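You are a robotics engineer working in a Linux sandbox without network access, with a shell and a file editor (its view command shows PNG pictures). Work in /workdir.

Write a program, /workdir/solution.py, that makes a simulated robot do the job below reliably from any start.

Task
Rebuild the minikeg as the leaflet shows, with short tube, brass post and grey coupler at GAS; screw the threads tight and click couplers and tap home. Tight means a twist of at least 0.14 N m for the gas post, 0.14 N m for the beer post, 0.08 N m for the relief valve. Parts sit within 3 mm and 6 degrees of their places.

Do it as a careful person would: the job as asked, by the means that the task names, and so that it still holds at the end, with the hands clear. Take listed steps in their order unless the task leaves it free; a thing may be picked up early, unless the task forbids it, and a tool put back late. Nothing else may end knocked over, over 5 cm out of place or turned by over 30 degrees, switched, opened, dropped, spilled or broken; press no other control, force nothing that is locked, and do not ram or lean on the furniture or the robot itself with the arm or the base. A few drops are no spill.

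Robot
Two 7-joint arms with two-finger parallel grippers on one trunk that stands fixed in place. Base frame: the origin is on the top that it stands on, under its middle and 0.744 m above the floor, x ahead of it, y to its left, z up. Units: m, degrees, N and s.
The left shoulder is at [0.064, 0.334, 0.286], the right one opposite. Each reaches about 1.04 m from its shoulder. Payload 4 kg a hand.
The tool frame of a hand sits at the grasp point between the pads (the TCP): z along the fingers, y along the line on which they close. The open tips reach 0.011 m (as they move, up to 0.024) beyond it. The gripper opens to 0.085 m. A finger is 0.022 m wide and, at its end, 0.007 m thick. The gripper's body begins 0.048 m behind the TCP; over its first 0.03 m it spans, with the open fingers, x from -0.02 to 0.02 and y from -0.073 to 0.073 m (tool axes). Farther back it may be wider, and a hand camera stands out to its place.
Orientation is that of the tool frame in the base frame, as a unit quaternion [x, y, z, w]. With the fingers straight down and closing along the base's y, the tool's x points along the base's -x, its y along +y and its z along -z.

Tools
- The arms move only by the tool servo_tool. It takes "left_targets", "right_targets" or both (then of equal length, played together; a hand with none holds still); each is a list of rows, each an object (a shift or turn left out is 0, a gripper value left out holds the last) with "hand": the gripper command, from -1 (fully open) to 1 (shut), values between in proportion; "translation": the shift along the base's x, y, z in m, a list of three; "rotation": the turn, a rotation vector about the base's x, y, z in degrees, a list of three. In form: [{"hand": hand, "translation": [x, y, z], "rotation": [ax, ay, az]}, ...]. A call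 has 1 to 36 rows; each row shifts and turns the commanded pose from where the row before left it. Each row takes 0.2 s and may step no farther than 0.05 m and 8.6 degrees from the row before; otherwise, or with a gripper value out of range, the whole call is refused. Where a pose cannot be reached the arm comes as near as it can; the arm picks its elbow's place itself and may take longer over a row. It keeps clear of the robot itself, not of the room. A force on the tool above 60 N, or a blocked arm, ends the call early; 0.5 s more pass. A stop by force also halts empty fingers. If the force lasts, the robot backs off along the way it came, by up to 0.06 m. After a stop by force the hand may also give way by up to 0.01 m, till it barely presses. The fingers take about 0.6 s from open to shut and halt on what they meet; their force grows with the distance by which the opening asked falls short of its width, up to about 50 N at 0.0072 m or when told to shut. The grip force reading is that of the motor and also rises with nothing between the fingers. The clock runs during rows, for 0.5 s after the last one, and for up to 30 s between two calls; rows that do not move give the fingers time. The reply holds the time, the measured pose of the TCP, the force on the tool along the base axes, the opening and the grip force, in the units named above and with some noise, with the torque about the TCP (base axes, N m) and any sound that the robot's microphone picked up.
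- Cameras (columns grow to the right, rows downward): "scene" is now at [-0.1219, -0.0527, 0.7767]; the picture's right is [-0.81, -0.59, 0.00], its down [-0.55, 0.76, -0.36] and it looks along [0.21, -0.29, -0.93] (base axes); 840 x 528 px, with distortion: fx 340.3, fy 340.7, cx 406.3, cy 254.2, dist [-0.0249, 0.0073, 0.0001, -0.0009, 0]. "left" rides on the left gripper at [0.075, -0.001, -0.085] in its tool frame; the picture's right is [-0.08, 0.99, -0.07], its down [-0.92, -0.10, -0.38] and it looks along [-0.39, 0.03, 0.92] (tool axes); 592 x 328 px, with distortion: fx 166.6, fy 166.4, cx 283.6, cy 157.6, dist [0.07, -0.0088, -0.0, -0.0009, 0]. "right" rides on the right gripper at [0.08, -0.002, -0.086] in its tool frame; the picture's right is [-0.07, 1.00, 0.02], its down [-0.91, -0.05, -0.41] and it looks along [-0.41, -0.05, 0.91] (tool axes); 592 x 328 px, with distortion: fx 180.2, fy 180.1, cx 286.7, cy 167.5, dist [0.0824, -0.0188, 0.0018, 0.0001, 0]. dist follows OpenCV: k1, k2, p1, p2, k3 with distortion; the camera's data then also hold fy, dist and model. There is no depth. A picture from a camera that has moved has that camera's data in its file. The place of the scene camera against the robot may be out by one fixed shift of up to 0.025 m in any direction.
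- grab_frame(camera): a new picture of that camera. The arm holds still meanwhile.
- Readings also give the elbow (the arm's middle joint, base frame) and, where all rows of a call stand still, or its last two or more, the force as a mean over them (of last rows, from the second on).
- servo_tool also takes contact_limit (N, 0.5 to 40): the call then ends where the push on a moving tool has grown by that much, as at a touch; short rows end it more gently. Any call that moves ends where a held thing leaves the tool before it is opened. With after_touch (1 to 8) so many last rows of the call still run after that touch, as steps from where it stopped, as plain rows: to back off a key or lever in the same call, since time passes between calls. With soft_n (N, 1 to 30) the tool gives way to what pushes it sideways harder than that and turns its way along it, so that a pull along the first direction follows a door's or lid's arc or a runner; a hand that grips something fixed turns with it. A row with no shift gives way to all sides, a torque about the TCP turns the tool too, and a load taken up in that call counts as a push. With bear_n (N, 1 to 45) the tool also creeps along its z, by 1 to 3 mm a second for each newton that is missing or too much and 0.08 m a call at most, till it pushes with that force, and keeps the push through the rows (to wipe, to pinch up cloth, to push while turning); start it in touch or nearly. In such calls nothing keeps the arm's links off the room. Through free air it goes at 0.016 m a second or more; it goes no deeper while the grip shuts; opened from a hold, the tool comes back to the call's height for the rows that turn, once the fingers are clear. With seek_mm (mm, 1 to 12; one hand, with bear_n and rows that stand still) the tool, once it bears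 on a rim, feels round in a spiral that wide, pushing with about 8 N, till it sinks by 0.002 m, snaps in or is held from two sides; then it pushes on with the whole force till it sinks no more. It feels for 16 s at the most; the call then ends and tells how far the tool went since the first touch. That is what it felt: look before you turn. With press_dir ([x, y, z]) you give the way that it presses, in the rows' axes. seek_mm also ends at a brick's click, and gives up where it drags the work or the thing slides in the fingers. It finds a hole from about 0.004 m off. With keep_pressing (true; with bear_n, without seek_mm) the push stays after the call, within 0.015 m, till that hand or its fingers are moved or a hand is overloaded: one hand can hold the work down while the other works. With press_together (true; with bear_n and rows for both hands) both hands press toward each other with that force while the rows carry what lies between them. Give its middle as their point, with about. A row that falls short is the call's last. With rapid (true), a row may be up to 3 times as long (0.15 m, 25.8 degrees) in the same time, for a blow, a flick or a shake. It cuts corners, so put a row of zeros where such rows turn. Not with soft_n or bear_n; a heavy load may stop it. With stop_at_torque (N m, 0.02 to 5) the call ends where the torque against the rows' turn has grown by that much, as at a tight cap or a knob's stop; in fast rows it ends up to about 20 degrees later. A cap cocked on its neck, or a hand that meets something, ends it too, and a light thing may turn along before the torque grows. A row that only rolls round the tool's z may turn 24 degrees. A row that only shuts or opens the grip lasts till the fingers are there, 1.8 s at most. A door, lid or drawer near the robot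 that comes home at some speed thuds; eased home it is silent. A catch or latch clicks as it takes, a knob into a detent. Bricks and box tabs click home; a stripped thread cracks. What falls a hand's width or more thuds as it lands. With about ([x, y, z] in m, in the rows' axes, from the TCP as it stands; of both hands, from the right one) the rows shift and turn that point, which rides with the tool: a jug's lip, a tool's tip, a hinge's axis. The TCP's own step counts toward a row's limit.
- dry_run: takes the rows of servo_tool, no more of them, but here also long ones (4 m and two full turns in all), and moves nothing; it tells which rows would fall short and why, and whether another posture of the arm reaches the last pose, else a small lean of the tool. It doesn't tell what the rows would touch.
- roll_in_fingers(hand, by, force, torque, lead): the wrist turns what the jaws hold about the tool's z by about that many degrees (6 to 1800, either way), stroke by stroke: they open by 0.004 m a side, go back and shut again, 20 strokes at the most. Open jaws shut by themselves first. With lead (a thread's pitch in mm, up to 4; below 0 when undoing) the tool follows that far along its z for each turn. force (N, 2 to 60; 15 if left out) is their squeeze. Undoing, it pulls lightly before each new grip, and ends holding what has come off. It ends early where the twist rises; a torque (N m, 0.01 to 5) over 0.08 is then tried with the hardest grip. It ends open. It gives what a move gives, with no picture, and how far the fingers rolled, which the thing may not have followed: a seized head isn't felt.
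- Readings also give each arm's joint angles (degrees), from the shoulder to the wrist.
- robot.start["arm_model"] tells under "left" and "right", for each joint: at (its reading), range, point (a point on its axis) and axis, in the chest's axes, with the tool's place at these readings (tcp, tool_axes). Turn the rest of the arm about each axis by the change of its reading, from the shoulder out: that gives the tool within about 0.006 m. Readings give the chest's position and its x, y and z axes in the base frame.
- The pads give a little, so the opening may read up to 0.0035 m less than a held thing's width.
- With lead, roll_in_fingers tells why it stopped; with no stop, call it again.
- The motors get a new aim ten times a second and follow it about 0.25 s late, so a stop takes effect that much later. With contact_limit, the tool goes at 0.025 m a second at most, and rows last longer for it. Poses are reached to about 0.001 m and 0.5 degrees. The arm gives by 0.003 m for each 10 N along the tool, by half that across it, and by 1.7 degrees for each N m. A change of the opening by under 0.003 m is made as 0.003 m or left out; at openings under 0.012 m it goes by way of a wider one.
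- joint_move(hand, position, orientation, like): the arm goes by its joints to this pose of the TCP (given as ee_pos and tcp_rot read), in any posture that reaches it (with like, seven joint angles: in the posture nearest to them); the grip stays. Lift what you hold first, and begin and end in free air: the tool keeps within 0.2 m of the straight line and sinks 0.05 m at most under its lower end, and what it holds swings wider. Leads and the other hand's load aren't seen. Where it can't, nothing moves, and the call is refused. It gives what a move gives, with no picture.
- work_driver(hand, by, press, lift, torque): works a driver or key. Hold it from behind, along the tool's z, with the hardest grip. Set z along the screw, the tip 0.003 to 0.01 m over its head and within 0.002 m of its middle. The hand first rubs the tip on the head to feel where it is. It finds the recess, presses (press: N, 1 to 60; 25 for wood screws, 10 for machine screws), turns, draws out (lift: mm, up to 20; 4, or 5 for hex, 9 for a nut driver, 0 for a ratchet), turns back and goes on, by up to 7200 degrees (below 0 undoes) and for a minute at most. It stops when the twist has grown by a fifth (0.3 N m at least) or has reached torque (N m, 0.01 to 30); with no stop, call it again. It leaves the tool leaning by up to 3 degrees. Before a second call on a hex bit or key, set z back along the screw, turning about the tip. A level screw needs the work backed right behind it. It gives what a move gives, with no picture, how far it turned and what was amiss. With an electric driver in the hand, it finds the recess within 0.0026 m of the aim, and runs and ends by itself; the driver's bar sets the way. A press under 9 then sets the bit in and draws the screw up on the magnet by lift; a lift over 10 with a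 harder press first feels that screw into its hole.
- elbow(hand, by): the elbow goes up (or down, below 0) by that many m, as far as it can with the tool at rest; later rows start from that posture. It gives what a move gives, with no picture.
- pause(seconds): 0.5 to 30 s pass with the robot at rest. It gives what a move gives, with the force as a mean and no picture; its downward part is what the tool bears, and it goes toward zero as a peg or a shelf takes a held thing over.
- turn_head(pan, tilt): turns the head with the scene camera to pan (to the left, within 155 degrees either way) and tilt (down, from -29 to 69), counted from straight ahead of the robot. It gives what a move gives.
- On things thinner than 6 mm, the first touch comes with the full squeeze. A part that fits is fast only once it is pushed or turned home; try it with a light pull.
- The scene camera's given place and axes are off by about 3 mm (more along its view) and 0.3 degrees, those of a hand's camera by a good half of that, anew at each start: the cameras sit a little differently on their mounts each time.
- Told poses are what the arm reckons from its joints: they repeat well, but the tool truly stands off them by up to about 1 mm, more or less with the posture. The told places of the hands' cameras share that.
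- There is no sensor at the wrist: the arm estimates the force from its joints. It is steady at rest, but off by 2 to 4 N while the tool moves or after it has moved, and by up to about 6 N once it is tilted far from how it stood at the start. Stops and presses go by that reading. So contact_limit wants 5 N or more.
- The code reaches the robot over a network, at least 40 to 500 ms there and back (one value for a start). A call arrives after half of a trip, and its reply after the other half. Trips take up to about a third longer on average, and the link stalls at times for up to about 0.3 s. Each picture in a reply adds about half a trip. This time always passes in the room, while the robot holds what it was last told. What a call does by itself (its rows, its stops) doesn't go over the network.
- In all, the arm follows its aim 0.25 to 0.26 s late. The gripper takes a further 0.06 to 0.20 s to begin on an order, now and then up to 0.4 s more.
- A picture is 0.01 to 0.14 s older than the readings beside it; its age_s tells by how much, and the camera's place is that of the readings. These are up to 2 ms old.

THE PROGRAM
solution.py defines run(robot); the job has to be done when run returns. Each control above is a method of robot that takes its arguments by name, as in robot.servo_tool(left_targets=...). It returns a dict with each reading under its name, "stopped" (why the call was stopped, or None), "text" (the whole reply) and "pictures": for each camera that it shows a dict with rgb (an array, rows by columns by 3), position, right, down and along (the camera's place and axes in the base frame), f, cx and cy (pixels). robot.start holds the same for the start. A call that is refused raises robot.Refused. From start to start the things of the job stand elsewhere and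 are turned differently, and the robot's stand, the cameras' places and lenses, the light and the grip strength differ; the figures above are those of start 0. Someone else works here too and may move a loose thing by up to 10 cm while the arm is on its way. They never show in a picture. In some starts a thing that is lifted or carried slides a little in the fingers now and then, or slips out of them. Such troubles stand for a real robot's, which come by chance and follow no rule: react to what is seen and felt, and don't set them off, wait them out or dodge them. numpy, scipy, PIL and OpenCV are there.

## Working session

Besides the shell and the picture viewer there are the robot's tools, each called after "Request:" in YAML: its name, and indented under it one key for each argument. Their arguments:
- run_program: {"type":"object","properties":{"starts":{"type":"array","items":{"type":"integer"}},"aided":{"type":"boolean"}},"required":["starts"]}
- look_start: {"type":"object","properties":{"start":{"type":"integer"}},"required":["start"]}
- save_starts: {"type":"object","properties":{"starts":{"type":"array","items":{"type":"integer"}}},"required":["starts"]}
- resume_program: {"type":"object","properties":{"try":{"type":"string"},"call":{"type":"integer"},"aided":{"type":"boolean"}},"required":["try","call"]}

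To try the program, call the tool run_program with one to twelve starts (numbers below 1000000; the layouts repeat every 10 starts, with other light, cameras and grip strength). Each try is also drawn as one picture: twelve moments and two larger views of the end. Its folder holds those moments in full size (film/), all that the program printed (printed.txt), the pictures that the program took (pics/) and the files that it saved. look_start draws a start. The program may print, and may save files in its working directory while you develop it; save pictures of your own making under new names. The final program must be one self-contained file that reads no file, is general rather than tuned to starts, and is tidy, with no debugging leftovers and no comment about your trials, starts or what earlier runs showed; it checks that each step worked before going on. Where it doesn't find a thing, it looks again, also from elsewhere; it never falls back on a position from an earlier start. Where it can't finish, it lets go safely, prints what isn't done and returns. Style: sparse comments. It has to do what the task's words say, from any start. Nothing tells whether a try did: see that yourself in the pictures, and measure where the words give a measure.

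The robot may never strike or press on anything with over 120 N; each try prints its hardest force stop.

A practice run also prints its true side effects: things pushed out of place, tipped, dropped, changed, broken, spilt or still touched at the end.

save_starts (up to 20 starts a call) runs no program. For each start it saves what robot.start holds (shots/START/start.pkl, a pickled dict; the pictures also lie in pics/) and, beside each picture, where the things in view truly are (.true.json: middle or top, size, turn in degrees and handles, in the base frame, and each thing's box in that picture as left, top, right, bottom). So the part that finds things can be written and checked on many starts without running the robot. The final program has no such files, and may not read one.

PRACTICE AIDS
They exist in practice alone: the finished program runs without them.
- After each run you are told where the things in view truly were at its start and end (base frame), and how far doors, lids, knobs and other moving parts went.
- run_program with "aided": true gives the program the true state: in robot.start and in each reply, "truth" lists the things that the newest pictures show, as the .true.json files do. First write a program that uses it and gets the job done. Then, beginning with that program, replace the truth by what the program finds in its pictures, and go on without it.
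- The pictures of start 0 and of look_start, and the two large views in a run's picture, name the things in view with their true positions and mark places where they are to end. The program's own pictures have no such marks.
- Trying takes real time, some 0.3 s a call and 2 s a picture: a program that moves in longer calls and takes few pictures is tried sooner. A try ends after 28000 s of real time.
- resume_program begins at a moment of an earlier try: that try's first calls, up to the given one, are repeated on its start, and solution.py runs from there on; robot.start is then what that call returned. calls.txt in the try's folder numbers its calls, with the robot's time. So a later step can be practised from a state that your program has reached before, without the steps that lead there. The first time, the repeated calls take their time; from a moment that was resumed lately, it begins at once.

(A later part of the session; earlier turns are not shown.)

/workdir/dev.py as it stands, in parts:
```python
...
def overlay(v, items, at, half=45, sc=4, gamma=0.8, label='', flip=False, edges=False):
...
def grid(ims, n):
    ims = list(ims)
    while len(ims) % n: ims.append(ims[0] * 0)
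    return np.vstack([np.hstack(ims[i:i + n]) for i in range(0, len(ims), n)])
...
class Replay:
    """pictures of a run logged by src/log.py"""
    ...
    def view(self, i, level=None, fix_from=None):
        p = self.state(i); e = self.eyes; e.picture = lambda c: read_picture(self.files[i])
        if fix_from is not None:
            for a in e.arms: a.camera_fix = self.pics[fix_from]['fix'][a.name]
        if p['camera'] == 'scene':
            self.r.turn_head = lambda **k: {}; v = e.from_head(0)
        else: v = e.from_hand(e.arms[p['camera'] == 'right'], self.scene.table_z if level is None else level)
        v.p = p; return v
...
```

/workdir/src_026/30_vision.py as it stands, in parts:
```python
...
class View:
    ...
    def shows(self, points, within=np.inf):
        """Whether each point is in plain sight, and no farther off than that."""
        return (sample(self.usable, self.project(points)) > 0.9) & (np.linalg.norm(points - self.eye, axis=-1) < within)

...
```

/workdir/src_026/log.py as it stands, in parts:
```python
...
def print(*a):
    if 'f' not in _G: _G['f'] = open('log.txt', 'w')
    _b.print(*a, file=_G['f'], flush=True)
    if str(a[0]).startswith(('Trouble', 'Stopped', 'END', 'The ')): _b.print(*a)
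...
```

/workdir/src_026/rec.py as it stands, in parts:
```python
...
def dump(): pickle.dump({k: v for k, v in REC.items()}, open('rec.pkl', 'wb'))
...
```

View /workdir/v/a.png

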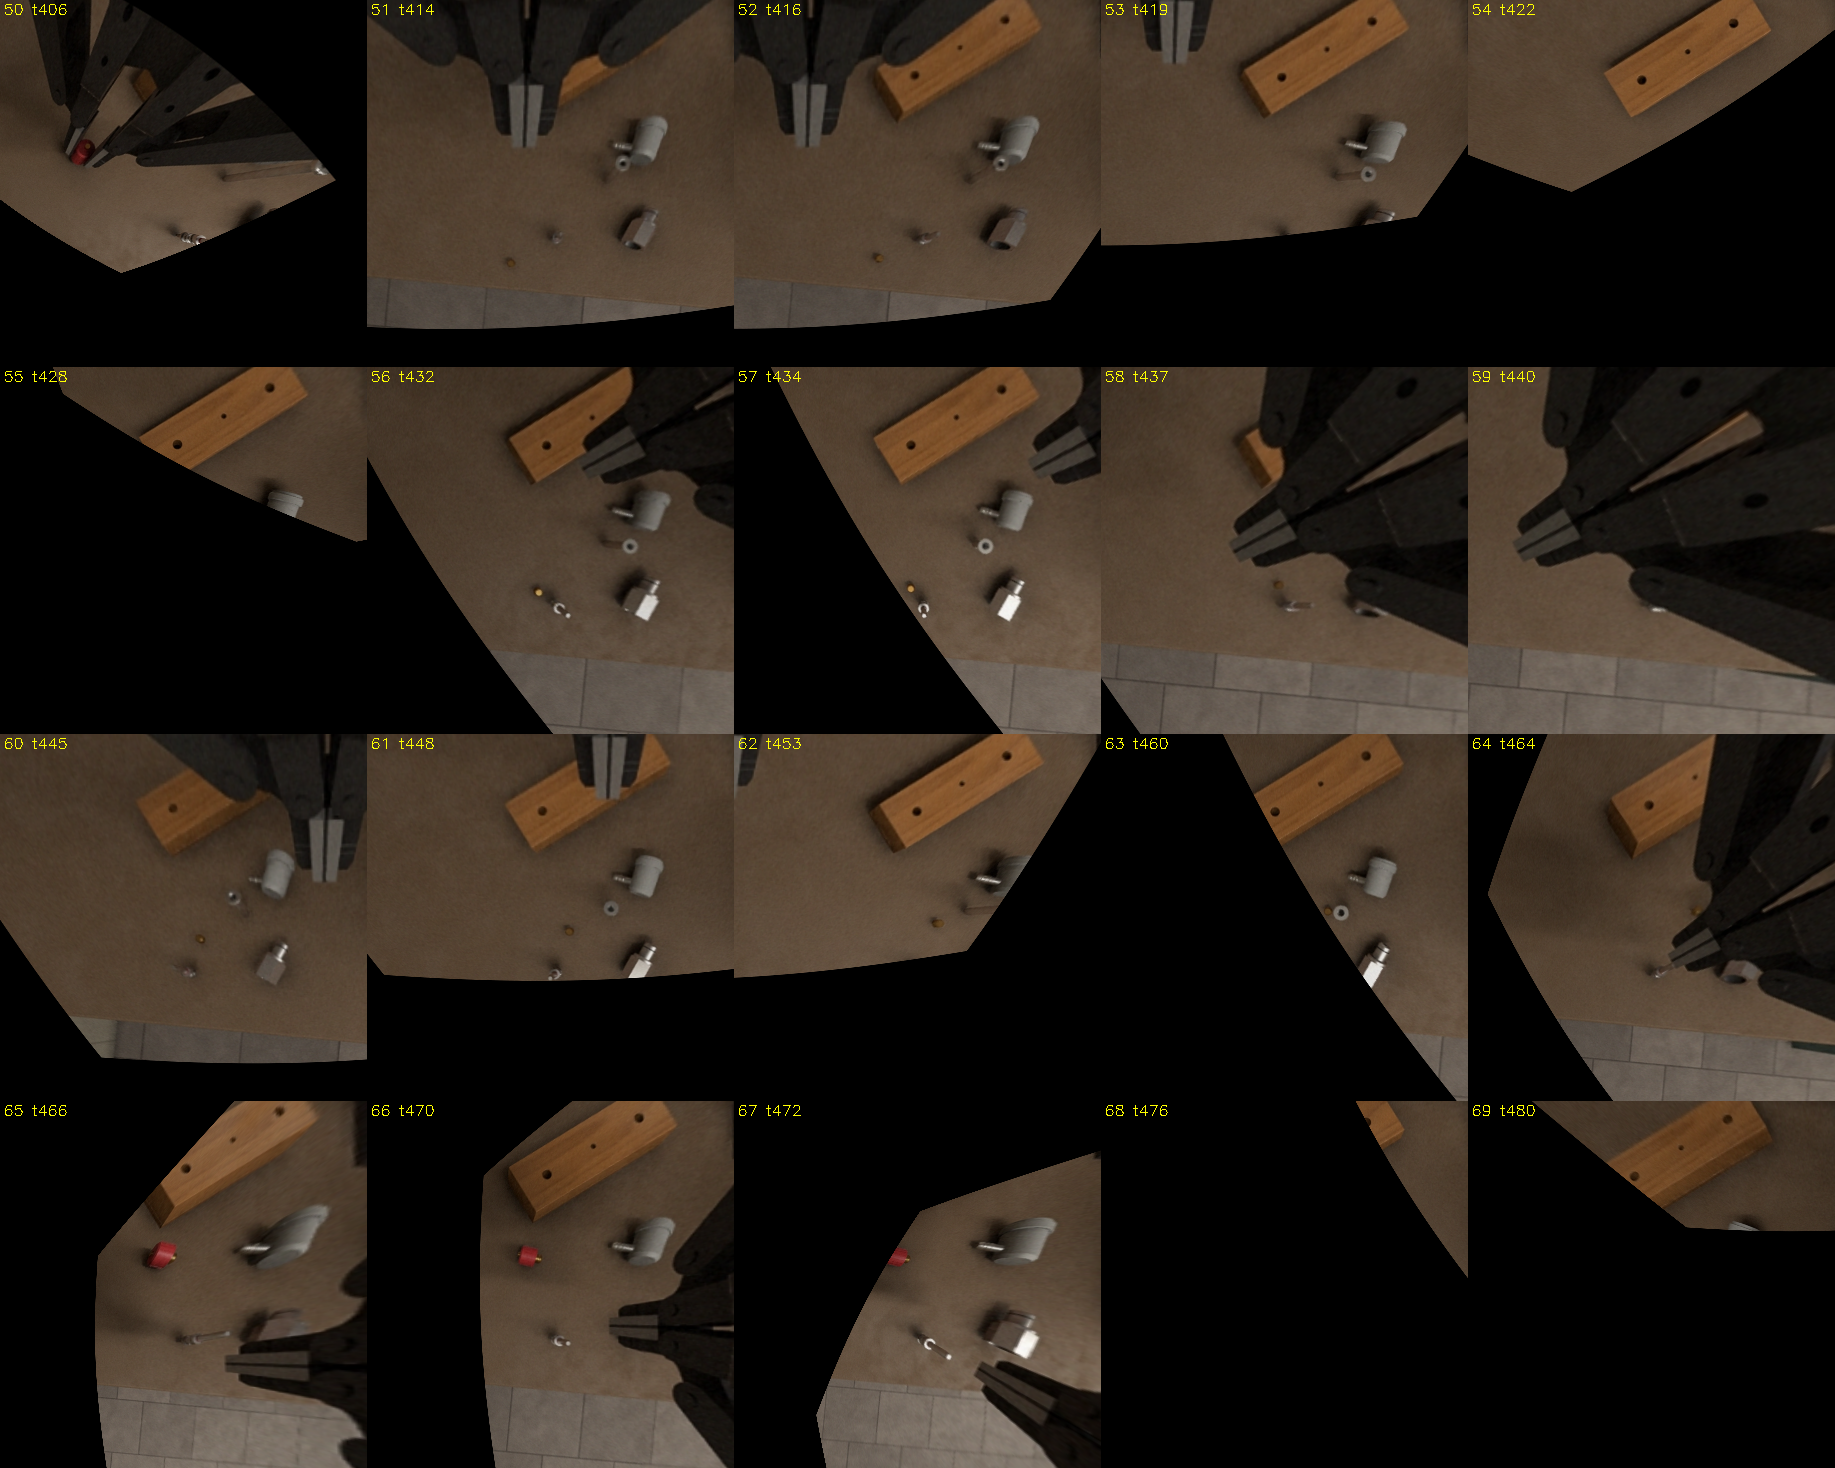

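```bash
cd /workdir; cat src/drop.py | head -60; grep -h RESULT data/02[56]_start*/log.txt | sed 's/ *RESULT//' | sort | cut -c1-110
```

```text
_G['cap'] = 6500
_D = dict(budget=None, done=set(), pending=None, skip=set())
def _rng():
    if 'rng' not in _D: _D['rng'] = np.random.default_rng(int(abs(REC['start']['pictures']['left']['f']) * 1000))
    return _D['rng']
_pick0 = Assembly.pick
def _pick(self, part, move):
    key = self.scene.empty_seats()[0]
    want = key not in _D['done'] and _rng().random() < (0.85 if part.kind in SLIM else 0.35)
    _D.update(budget=_rng().uniform(0.3, 9) if want else None, key=key)
    _pick0(self, part, move)
Assembly.pick = _pick
def _drop(arm):
    _D['done'].add(_D['key']); _D['budget'] = None
    at = apply(arm.tool @ arm.load.T, LENGTH[arm.load.kind] / 2 * UP)
    _D['pending'] = dict(kind=arm.load.kind, at=at, pic=len(REC['pics']), t=_G['link'].readings['clock'], others=[p.middle for p in _G['eyes'].scene.loose + _G['eyes'].scene.fitted_parts() if p.kind == arm.load.kind])
    print('DROP', arm.load.kind, at * 1000)
    arm.set_opening(arm.load.width + 0.012); arm.link.call('pause', seconds=0.5); arm.set_opening(0)
    if arm.opening > 2 * MM: print('      still held'); _D['pending'] = None; return
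    raise Trouble('it has slipped out of the hand')
_rise0, _swing0 = Arm.rise, Arm.swing
def _rise(arm, h):
    if arm.load and _D['budget'] is not None:
        if _D['budget'] < 1.8:
            part = max(h * _D['budget'] / 1.8, 0.03); _rise0(arm, part); _drop(arm); h -= part
        else: _D['budget'] -= 1.8
    _rise0(arm, h)
def _swing(arm, q, splits=2):
    if arm.load and _D['budget'] is not None and splits == 2:
        est = np.degrees(np.abs(q - arm.joints).max()) / 25 + 0.5
        if _D['budget'] < est:
            _swing0(arm, arm.joints + (q - arm.joints) * _D['budget'] / est, 1); _drop(arm)
        else: _D['budget'] -= est
    _swing0(arm, q, splits)
Arm.rise, Arm.swing = _rise, _swing
def _calm(cls, name):
    f = getattr(cls, name)
    def g(*a): _D['budget'] = None; return f(*a)
    setattr(cls, name, g)
_calm(Assembly, 'insert'); _calm(Assembly, 'put_off'); _calm(Assembly, 'recover')
def _truth_of(d):
    for p in REC['pics'][:d['pic'] - 1:-1]:
        ts = [t for t in p['truth'] or [] if NAMES.get(t['name'], t['name']) == d['kind'] and all(np.linalg.norm(t['centre'] - o) > 0.008 for o in d['others'])]
        if ts: return ts[0]
_search0 = Survey.search
def _search(s):
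    _search0(s)
    d, _D['pending'] = _D['pending'], None
    if not d: return
    sc, pics, dt = s.scene, len(REC['pics']) - d['pic'], _G['link'].readings['clock'] - d['t']
    mine = [p for p in sc.loose + sc.fitted_parts() if p.kind == d['kind'] and all(np.linalg.norm(p.middle - o) > 0.008 for o in d['others'])]
    t = _truth_of(d)
    if t is None:
        REC['tag'].append('devlook')
        with suppress(Trouble):
            for m in s.arms: s.eyes.park(m)
            for pan in (-50, 50, 0): s.eyes.from_head(pan)
        REC['tag'].pop(); t = _truth_of(d)
 BAD beer post from z70 went 12 to [325. -17.  50.] tilt 90 err inf pics 226+109 dt 806
 BAD gas coupler from z69 went 22 to [ 263. -554.   20.] tilt 93 err 15.8 share 0.59 pics 229+7 dt 34
 BAD long tube from z199 went 83 to [268. -92.   1.] tilt 89 err 28.9 share 0.42 pics 74+17 dt 103
 BAD poppet from z142 went 21 to [ 231. -184.    2.] tilt 90 err 4.1 share 0.52 pics 100+9 dt 39
 BAD poppet from z190 went 53 to [ 269. -256.    5.] tilt 98 err 7.8 share 0.35 pics 195+15 dt 102
 BAD poppet from z212 went 27 to [ 288. -275.  142.] tilt 90 err inf pics 91+60 dt 469
 BAD relief valve from z113 went 627 to [   40. -1048.  -735.] tilt 90 err inf pics 53+58 dt 559
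 BAD relief valve from z75 went 582 to [ 500. -724.   -8.] tilt 179 err inf pics 122+57 dt 461
 BAD relief valve from z78 went 210 to [274. 137. -10.] tilt 175 err inf pics 61+54 dt 425
 ok  beer coupler from z46 went 19 to [307. 147.  12.] tilt 94 err 2.2 share 0.66 pics 255+5 dt 22
 ok  beer coupler from z64 went 10 to [ 381. -357.   14.] tilt 94 err 1.1 share 0.63 pics 141+5 dt 23
 ok  beer coupler from z87 went 39 to [ 396. -110.   15.] tilt 94 err 0.6 share 0.55 pics 319+5 dt 25
 ok  beer post from z201 went 72 to [ 342. -774.    9.] tilt 90 err 0.5 share 0.70 pics 174+6 dt 27
 ok  beer post from z226 went 98 to [250. -70.   8.] tilt 90 err 1.1 share 0.52 pics 128+7 dt 29
 ok  beer post from z49 went 20 to [380. -90.   8.] tilt 90 err 1.1 share 0.53 pics 370+5 dt 21
 ok  beer post from z69 went 28 to [265.  29.  10.] tilt 90 err 0.7 share 0.52 pics 140+8 dt 34
 ok  gas coupler from z243 went 125 to [ 179. -279.   10.] tilt 94 err 0.9 share 0.59 pics 344+10 dt 82
 ok  gas coupler from z50 went 16 to [ 349. -563.    8.] tilt 94 err 1.1 share 0.69 pics 158+5 dt 16
 ok  gas coupler from z53 went 68 to [288. 147.   9.] tilt 94 err 1.2 share 0.62 pics 163+5 dt 17
 ok  gas coupler from z60 went 58 to [ 431. -231.   12.] tilt 94 err 0.6 share 0.63 pics 302+5 dt 18
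 ok  gas coupler from z82 went 68 to [ 340. -349.    8.] tilt 94 err 1.0 share 0.63 pics 159+4 dt 21
 ok  gas post from z164 went 2 to [314.  49.  20.] tilt 0 err 0.3 share 0.71 pics 156+7 dt 27
 ok  gas post from z177 went 121 to [ 437. -711.    9.] tilt 90 err 0.4 share 0.66 pics 130+7 dt 23
 ok  gas post from z53 went 7 to [323. -52.   9.] tilt 90 err 1.9 share 0.72 pics 202+7 dt 32
 ok  gas post from z60 went 73 to [335. -24.  10.] tilt 90 err 0.8 share 0.66 pics 113+7 dt 39
 ok  gas post from z70 went 85 to [418.  33.  11.] tilt 90 err 0.9 share 0.59 pics 104+7 dt 28
 ok  gas post from z91 went 32 to [ 360. -710.   10.] tilt 90 err 0.8 share 0.74 pics 180+7 dt 34
 ok  long tube from z123 went 2 to [193. -84.  64.] tilt 0 err 2.3 share 0.68 pics 73+3 dt 15
 ok  long tube from z298 went 71 to [ 193. -125.    2.] tilt 89 err 1.4 share 0.57 pics 76+14 dt 84
 ok  long tube from z94 went 1 to [ 192. -117.   63.] tilt 0 err 1.1 share 0.67 pics 64+3 dt 14
 ok  poppet from z107 went 38 to [ 406. -578.    2.] tilt 90 err 3.0 share 0.55 pics 113+6 dt 28
 ok  poppet from z110 went 79 to [221. -10.   2.] tilt 90 err 0.7 share 0.40 pics 74+18 dt 118
 ok  poppet from z136 went 48 to [ 276. -499.    4.] tilt 90 err 1.6 share 0.40 pics 85+9 dt 40
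 ok  poppet from z148 went 45 to [ 345. -643.    1.] tilt 90 err 1.5 share 0.50 pics 231+11 dt 50
 ok  poppet from z170 went 32 to [ 398. -376.    3.] tilt 90 err 0.6 share 0.41 pics 146+13 dt 98
 ok  poppet from z48 went 41 to [ 345. -563.    3.] tilt 90 err 1.2 share 0.52 pics 89+6 dt 23
 ok  relief valve from z185 went 18 to [ 347. -132.    6.] tilt 90 err 0.6 share 0.60 pics 47+4 dt 26
 ok  relief valve from z247 went 32 to [ 289. -303.    8.] tilt 90 err 0.4 share 0.61 pics 47+8 dt 50
 ok  relief valve from z34 went 36 to [ 127. -368.    2.] tilt 90 err 0.8 share 0.56 pics 52+6 dt 34
 ok  short tube from z184 went 1 to [ 311. -394.   17.] tilt 0 err 1.2 share 0.89 pics 62+5 dt 26
 ok  short tube from z188 went 32 to [ 355. -315.    2.] tilt 86 err 2.7 share 0.44 pics 62+11 dt 71
 ok  short tube from z196 went 0 to [ 288. -463.   19.] tilt 0 err 1.0 share 0.62 pics 61+5 dt 21
 ok  short tube from z202 went 1 to [ 240. -303.  159.] tilt 0 err 2.4 share 0.46 pics 120+8 dt 58
 ok  short tube from z48 went 1 to [ 177. -537.   17.] tilt 0 err 1.4 share 0.65 pics 113+7 dt 34
 ok  short tube from z49 went 1 to [ 271. -548.   14.] tilt 0 err 1.2 share 0.58 pics 69+4 dt 16
 ok  short tube from z86 went 1 to [  43. -439.   18.] tilt 0 err 1.1 share 0.72 pics 61+8 dt 94
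 ok  tap from z124 went 177 to [373. -91.   3.] tilt 90 err 0.4 share 0.56 pics 188+11 dt 62
 ok  tap from z227 went 48 to [ 243. -132.    3.] tilt 90 err 1.3 share 0.51 pics 271+7 dt 38
 ok  tap from z267 went 264 to [  -5. -226.    3.] tilt 90 err 1.1 share 0.54 pics 184+18 dt 130
 ok  tap from z270 went 74 to [ 276. -151.    4.] tilt 90 err 1.6 share 0.64 pics 214+7 dt 49
 ok  tap from z89 went 129 to [295.  56.   4.] tilt 90 err 0.2 share 0.58 pics 189+9 dt 38
 ok  tap from z89 went 150 to [374.   6.   0.] tilt 90 err 0.9 share 0.54 pics 272+10 dt 52
```

```bash
cd /workdir; cat > t46.py <<'E'
from dev import *
L=[];S=[]
for run in ('025_start68','026_start73','026_start79'):
    R=Replay('/workdir/data/'+run); last=None; n=0
    for i,p in enumerate(R.pics):
        for t in p['truth'] or []:
            if t['name']=='relief valve' and p['scene'][1] is not None and -.05<t['centre'][2]-p['scene'][0]<0 and p['camera']!='scene':
                c=np.array(t['centre']); tt=p['read']['clock']; n+=1
                if last and n<28: print(run[-2:],i,round(tt),(c*1000).round(),round((c[2]-p['scene'][0])*1000),t['tilt'],'v',((c-last[0])[:2]/(tt-last[1])*1000).round(1),end=' | ' if n%2 else '\n')
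                last=c,tt; v=R.view(i); top=np.array([*c[:2],p['scene'][0]+.005])
                if v.shows(top[None],.4)[0]:
                    S.append((run,i,top))
                    if len(S)%2 and len(L)<48: L.append(overlay(v,[],top,20,4,.8,f'{run[-2:]} {i} {np.linalg.norm(v.eye-top):.2f}'))
pickle.dump(S,open('sunk.pkl','wb')); cv2.imwrite('v/a.png',grid(L,12)); print(len(S))
E
python t46.py
```

```text
68 62 612 [464.  81. -10.] -8 179 v [2.5 1.8]
68 63 614 [471.  86. -10.] -8 179 v [2.6 1.9] | 68 64 618 [479.  91. -10.] -8 179 v [2.7 1.7]
68 65 622 [489.  97. -10.] -8 179 v [2.5 1.5] | 68 66 628 [497. 106. -11.] -9 180 v [1.2 1.3]
68 67 636 [499. 113. -10.] -8 179 v [0.3 1. ] | 68 68 638 [498. 116. -10.] -8 179 v [-0.4  1.1]
68 69 642 [498. 120. -10.] -8 179 v [0. 1.] | 68 70 645 [499. 123. -10.] -8 179 v [0.3 1. ]
68 71 649 [497. 125. -10.] -8 179 v [-0.6  0.6] | 68 72 653 [499. 129. -10.] -8 179 v [0.5 0.9]
68 73 656 [498. 130. -10.] -8 179 v [-0.4  0.4] | 68 74 659 [496. 132. -11.] -9 180 v [-0.6  0.6]
68 75 662 [497. 134. -10.] -8 179 v [0.3 0.6] | 68 76 665 [499. 137. -10.] -8 179 v [0.6 0.9]
68 77 669 [498. 139. -10.] -8 179 v [-0.3  0.6] | 68 78 672 [496. 140. -10.] -8 179 v [-0.6  0.3]
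68 79 676 [498. 143. -10.] -8 179 v [0.5 0.7] | 68 80 679 [496. 145. -10.] -8 175 v [-0.6  0.6]
68 81 683 [497. 150. -10.] -8 175 v [0.3 1.3] | 68 82 688 [498. 155. -10.] -8 175 v [0.2 1.1]
68 83 699 [496. 169. -10.] -8 175 v [-0.2  1.2] | 68 84 709 [496. 181. -10.] -8 175 v [0.  1.2]
68 85 718 [494. 191. -10.] -8 175 v [-0.2  1.2] | 68 86 722 [493. 196. -10.] -8 175 v [-0.2  1.1]
68 87 728 [491. 203. -10.] -8 175 v [-0.3  1.2] | 73 123 1168 [458. -93.  -8.] -7 179 v [3.2 0.4]
73 124 1170 [464. -93.  -8.] -7 179 v [2.9 0. ] | 73 125 1174 [477. -94.  -8.] -7 179 v [ 3.2 -0.2]
73 126 1177 [486. -93.  -8.] -7 179 v [3.1 0.3] | 73 127 1197 [548. -99.  -8.] -7 179 v [ 3.1 -0.3]
73 128 1201 [ 560. -101.   -8.] -7 179 v [ 3.2 -0.5] | 73 129 1203 [ 567. -102.   -8.] -7 179 v [ 3.  -0.4]
73 130 1207 [ 578. -104.   -8.] -7 179 v [ 3.  -0.5] | 73 131 1212 [ 596. -108.   -8.] -7 179 v [ 3.2 -0.7]
73 132 1218 [ 612. -113.   -8.] -7 179 v [ 3.1 -1. ] | 73 133 1220 [ 620. -115.   -8.] -7 179 v [ 2.9 -0.7]
73 134 1226 [ 636. -120.   -8.] -7 179 v [ 3.  -0.9] | 73 135 1229 [ 645. -123.   -8.] -7 179 v [ 3.1 -1. ]
73 136 1235 [ 661. -130.   -8.] -7 179 v [ 2.5 -1.1] | 73 137 1240 [ 661. -137.   -8.] -7 179 v [ 0.  -1.4]
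73 138 1257 [ 663. -162.   -9.] -8 180 v [ 0.1 -1.5] | 73 139 1261 [ 666. -168.   -8.] -7 179 v [ 0.7 -1.4]
73 140 1271 [ 666. -184.   -8.] -7 179 v [ 0.  -1.7] | 73 141 1293 [ 669. -220.   -8.] -7 179 v [ 0.1 -1.6]
73 142 1299 [ 670. -230.   -8.] -7 179 v [ 0.2 -1.7] | 73 143 1316 [ 671. -262.   -8.] -7 179 v [ 0.1 -1.9]
73 144 1319 [ 671. -269.   -8.] -7 179 v [ 0. -2.] | 73 145 1334 [ 674. -298.   -8.] -7 179 v [ 0.2 -2.1]
73 146 1348 [ 677. -330.   -8.] -7 179 v [ 0.2 -2.2] | 73 147 1370 [ 679. -382.   -9.] -8 180 v [ 0.1 -2.4]
73 148 1375 [ 680. -395.   -9.] -8 180 v [ 0.2 -2.5] | 51
```

View /workdir/v/a.png

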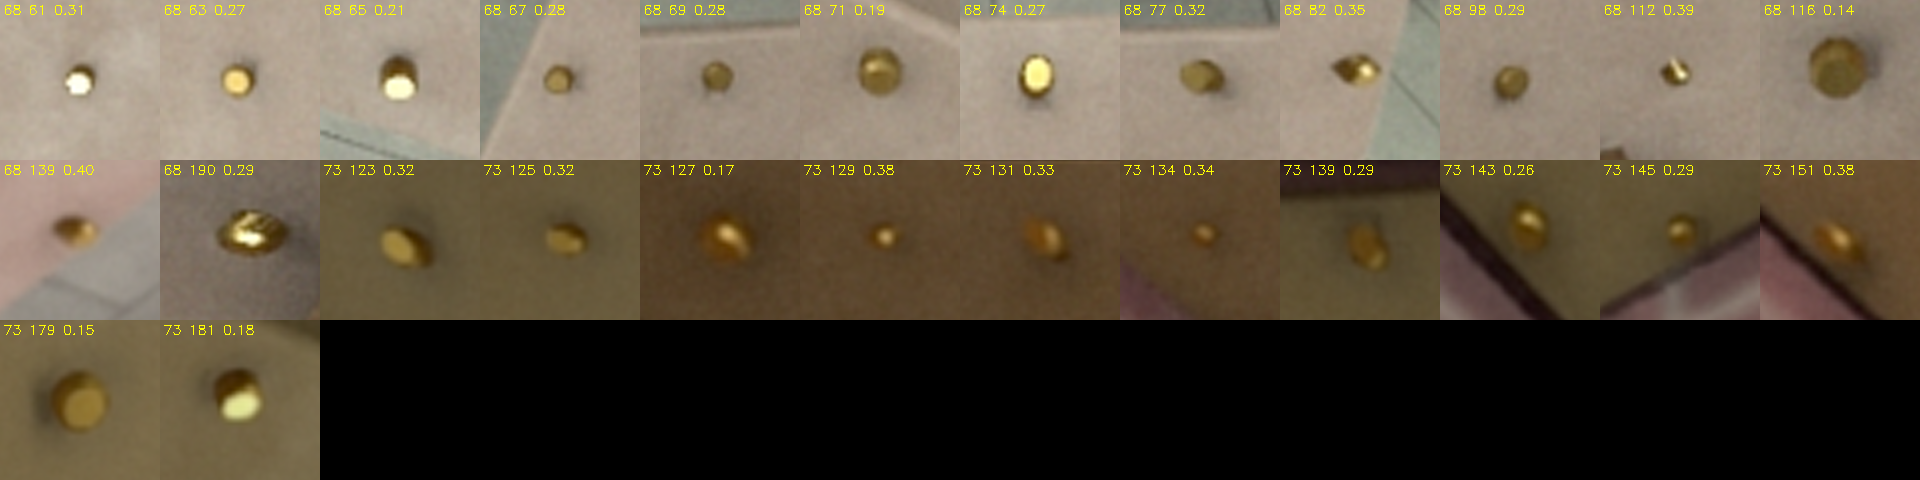

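```bash
cd /workdir && ls && wc -l src/*.py && cat mk.sh
```

```text
__pycache__
calls.py
camfix.pkl
crop.py
data
dev.py
ed.py
fits.pkl
fits0.pkl
fits1.pkl
headfix.pkl
lying.pkl
lying_sets.pkl
mk.sh
o0.txt
o1.txt
o2.txt
p1.py
pics
runs
shots
slides.py
slips.py
solution.py
src
src_019
src_024
src_025
src_026
start0
sunk.pkl
t1.py
t10.py
t11.py
t12.py
t13.py
t14.py
t15.py
t16.py
t17.py
t18.py
t19.py
t2.py
t20.py
t21.py
t22.py
t23.py
t24.py
t25.py
t26.py
t27.py
t28.py
t29.py
t3.py
t30.py
t31.py
t32.py
t33.py
t34.py
t35.py
t36.py
t37.py
t38.py
t39.py
t4.py
t40.py
t41.py
t42.pkl
t42.py
t43.py
t44.py
t45.py
t46.py
t5.py
t6.py
t7.py
t8.py
t9.py
track.py
tubes.pkl
v
   161 src/10_geometry.py
    91 src/20_parts.py
   217 src/30_vision.py
   450 src/40_motion.py
   257 src/50_scene.py
    95 src/55_match.py
   172 src/56_room.py
   361 src/60_survey.py
   269 src/70_handling.py
   235 src/80_assembly.py
    18 src/90_run.py
    67 src/base0.py
    88 src/drop.py
    12 src/e1.py
    26 src/e2.py
    27 src/e3.py
    39 src/e4.py
    26 src/e5.py
    51 src/kin0.py
   105 src/log.py
    31 src/rec.py
   104 src/x0.py
    23 src/x1.py
    20 src/x2.py
  2945 total
#!/bin/bash
cd /workdir; cat src/[1-9][0-9]_*.py "$@" > solution.py; python3 -m py_compile solution.py && wc -l solution.py
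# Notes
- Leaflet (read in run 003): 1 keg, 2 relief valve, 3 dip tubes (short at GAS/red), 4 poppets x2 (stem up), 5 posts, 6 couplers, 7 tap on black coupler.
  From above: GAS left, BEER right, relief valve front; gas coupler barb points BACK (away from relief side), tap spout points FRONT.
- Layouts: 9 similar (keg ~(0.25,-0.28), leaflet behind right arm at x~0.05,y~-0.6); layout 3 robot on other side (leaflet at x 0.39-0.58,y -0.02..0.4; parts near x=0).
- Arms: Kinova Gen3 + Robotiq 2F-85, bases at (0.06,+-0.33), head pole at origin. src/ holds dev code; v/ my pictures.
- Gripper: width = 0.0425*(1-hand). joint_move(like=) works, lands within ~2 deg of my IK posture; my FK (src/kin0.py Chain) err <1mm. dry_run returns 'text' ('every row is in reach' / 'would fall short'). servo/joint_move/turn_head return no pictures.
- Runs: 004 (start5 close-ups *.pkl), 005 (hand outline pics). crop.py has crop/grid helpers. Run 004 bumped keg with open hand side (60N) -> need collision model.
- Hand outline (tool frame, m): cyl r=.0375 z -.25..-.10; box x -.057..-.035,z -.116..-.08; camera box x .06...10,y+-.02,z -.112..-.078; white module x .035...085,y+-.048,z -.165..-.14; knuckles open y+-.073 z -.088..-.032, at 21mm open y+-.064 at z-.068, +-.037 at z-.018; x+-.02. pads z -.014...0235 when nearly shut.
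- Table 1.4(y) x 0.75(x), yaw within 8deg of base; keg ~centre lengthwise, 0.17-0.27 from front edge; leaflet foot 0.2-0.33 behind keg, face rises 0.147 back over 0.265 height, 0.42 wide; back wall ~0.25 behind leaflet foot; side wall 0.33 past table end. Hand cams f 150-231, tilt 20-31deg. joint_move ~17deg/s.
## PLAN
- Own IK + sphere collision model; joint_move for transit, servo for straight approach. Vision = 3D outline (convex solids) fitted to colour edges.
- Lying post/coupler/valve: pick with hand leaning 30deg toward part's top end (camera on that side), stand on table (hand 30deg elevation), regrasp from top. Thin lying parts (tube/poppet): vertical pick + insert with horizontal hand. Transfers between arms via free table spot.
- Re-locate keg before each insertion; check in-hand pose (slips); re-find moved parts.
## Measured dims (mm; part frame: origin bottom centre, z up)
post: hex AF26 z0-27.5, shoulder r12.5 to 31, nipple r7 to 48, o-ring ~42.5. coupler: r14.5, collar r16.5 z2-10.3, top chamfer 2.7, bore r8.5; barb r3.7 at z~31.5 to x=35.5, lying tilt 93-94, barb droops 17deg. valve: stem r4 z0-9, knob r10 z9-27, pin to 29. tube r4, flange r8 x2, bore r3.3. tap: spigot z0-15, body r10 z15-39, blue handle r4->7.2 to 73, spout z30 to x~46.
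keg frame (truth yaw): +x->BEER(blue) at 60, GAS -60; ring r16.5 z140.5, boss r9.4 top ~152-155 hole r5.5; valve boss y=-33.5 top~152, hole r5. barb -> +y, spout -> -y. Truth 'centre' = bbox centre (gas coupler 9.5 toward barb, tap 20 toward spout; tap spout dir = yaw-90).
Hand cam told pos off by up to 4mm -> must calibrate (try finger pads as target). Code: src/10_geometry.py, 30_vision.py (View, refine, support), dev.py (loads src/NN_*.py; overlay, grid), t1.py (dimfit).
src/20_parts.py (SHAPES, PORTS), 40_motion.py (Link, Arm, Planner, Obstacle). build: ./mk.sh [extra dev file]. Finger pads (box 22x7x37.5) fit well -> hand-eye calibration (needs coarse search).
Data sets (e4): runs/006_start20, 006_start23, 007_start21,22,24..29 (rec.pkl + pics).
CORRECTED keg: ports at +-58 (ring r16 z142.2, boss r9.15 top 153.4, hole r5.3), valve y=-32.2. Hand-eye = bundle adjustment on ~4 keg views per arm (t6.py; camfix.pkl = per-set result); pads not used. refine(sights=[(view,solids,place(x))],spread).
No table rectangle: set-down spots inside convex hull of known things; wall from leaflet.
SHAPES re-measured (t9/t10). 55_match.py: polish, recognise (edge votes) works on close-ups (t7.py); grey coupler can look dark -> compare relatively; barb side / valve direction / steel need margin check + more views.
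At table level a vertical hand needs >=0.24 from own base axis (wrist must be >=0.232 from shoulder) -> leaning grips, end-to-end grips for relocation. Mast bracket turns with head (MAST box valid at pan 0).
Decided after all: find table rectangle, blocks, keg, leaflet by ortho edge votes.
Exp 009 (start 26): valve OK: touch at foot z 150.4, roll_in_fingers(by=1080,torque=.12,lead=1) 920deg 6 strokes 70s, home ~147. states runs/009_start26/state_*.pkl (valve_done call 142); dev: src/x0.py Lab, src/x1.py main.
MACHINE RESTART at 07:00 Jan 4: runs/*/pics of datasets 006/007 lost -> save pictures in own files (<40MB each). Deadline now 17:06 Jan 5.
Exp 010: tubes (flange grip, drop 5mm) and poppets (stem grip) went in fine; tube middles keg z 134 / 93, poppet middle 170 (foot ~149, touch force at 148.6). Replay on resume is NOT exact (valve was lost in replay).
Exp 011: posts touch at foot 149; roll_in_fingers has ~60 s limit -> stopped None means NOT tight, call again. state runs/011_start26/'state_beer post_in.pkl' call 425.
```

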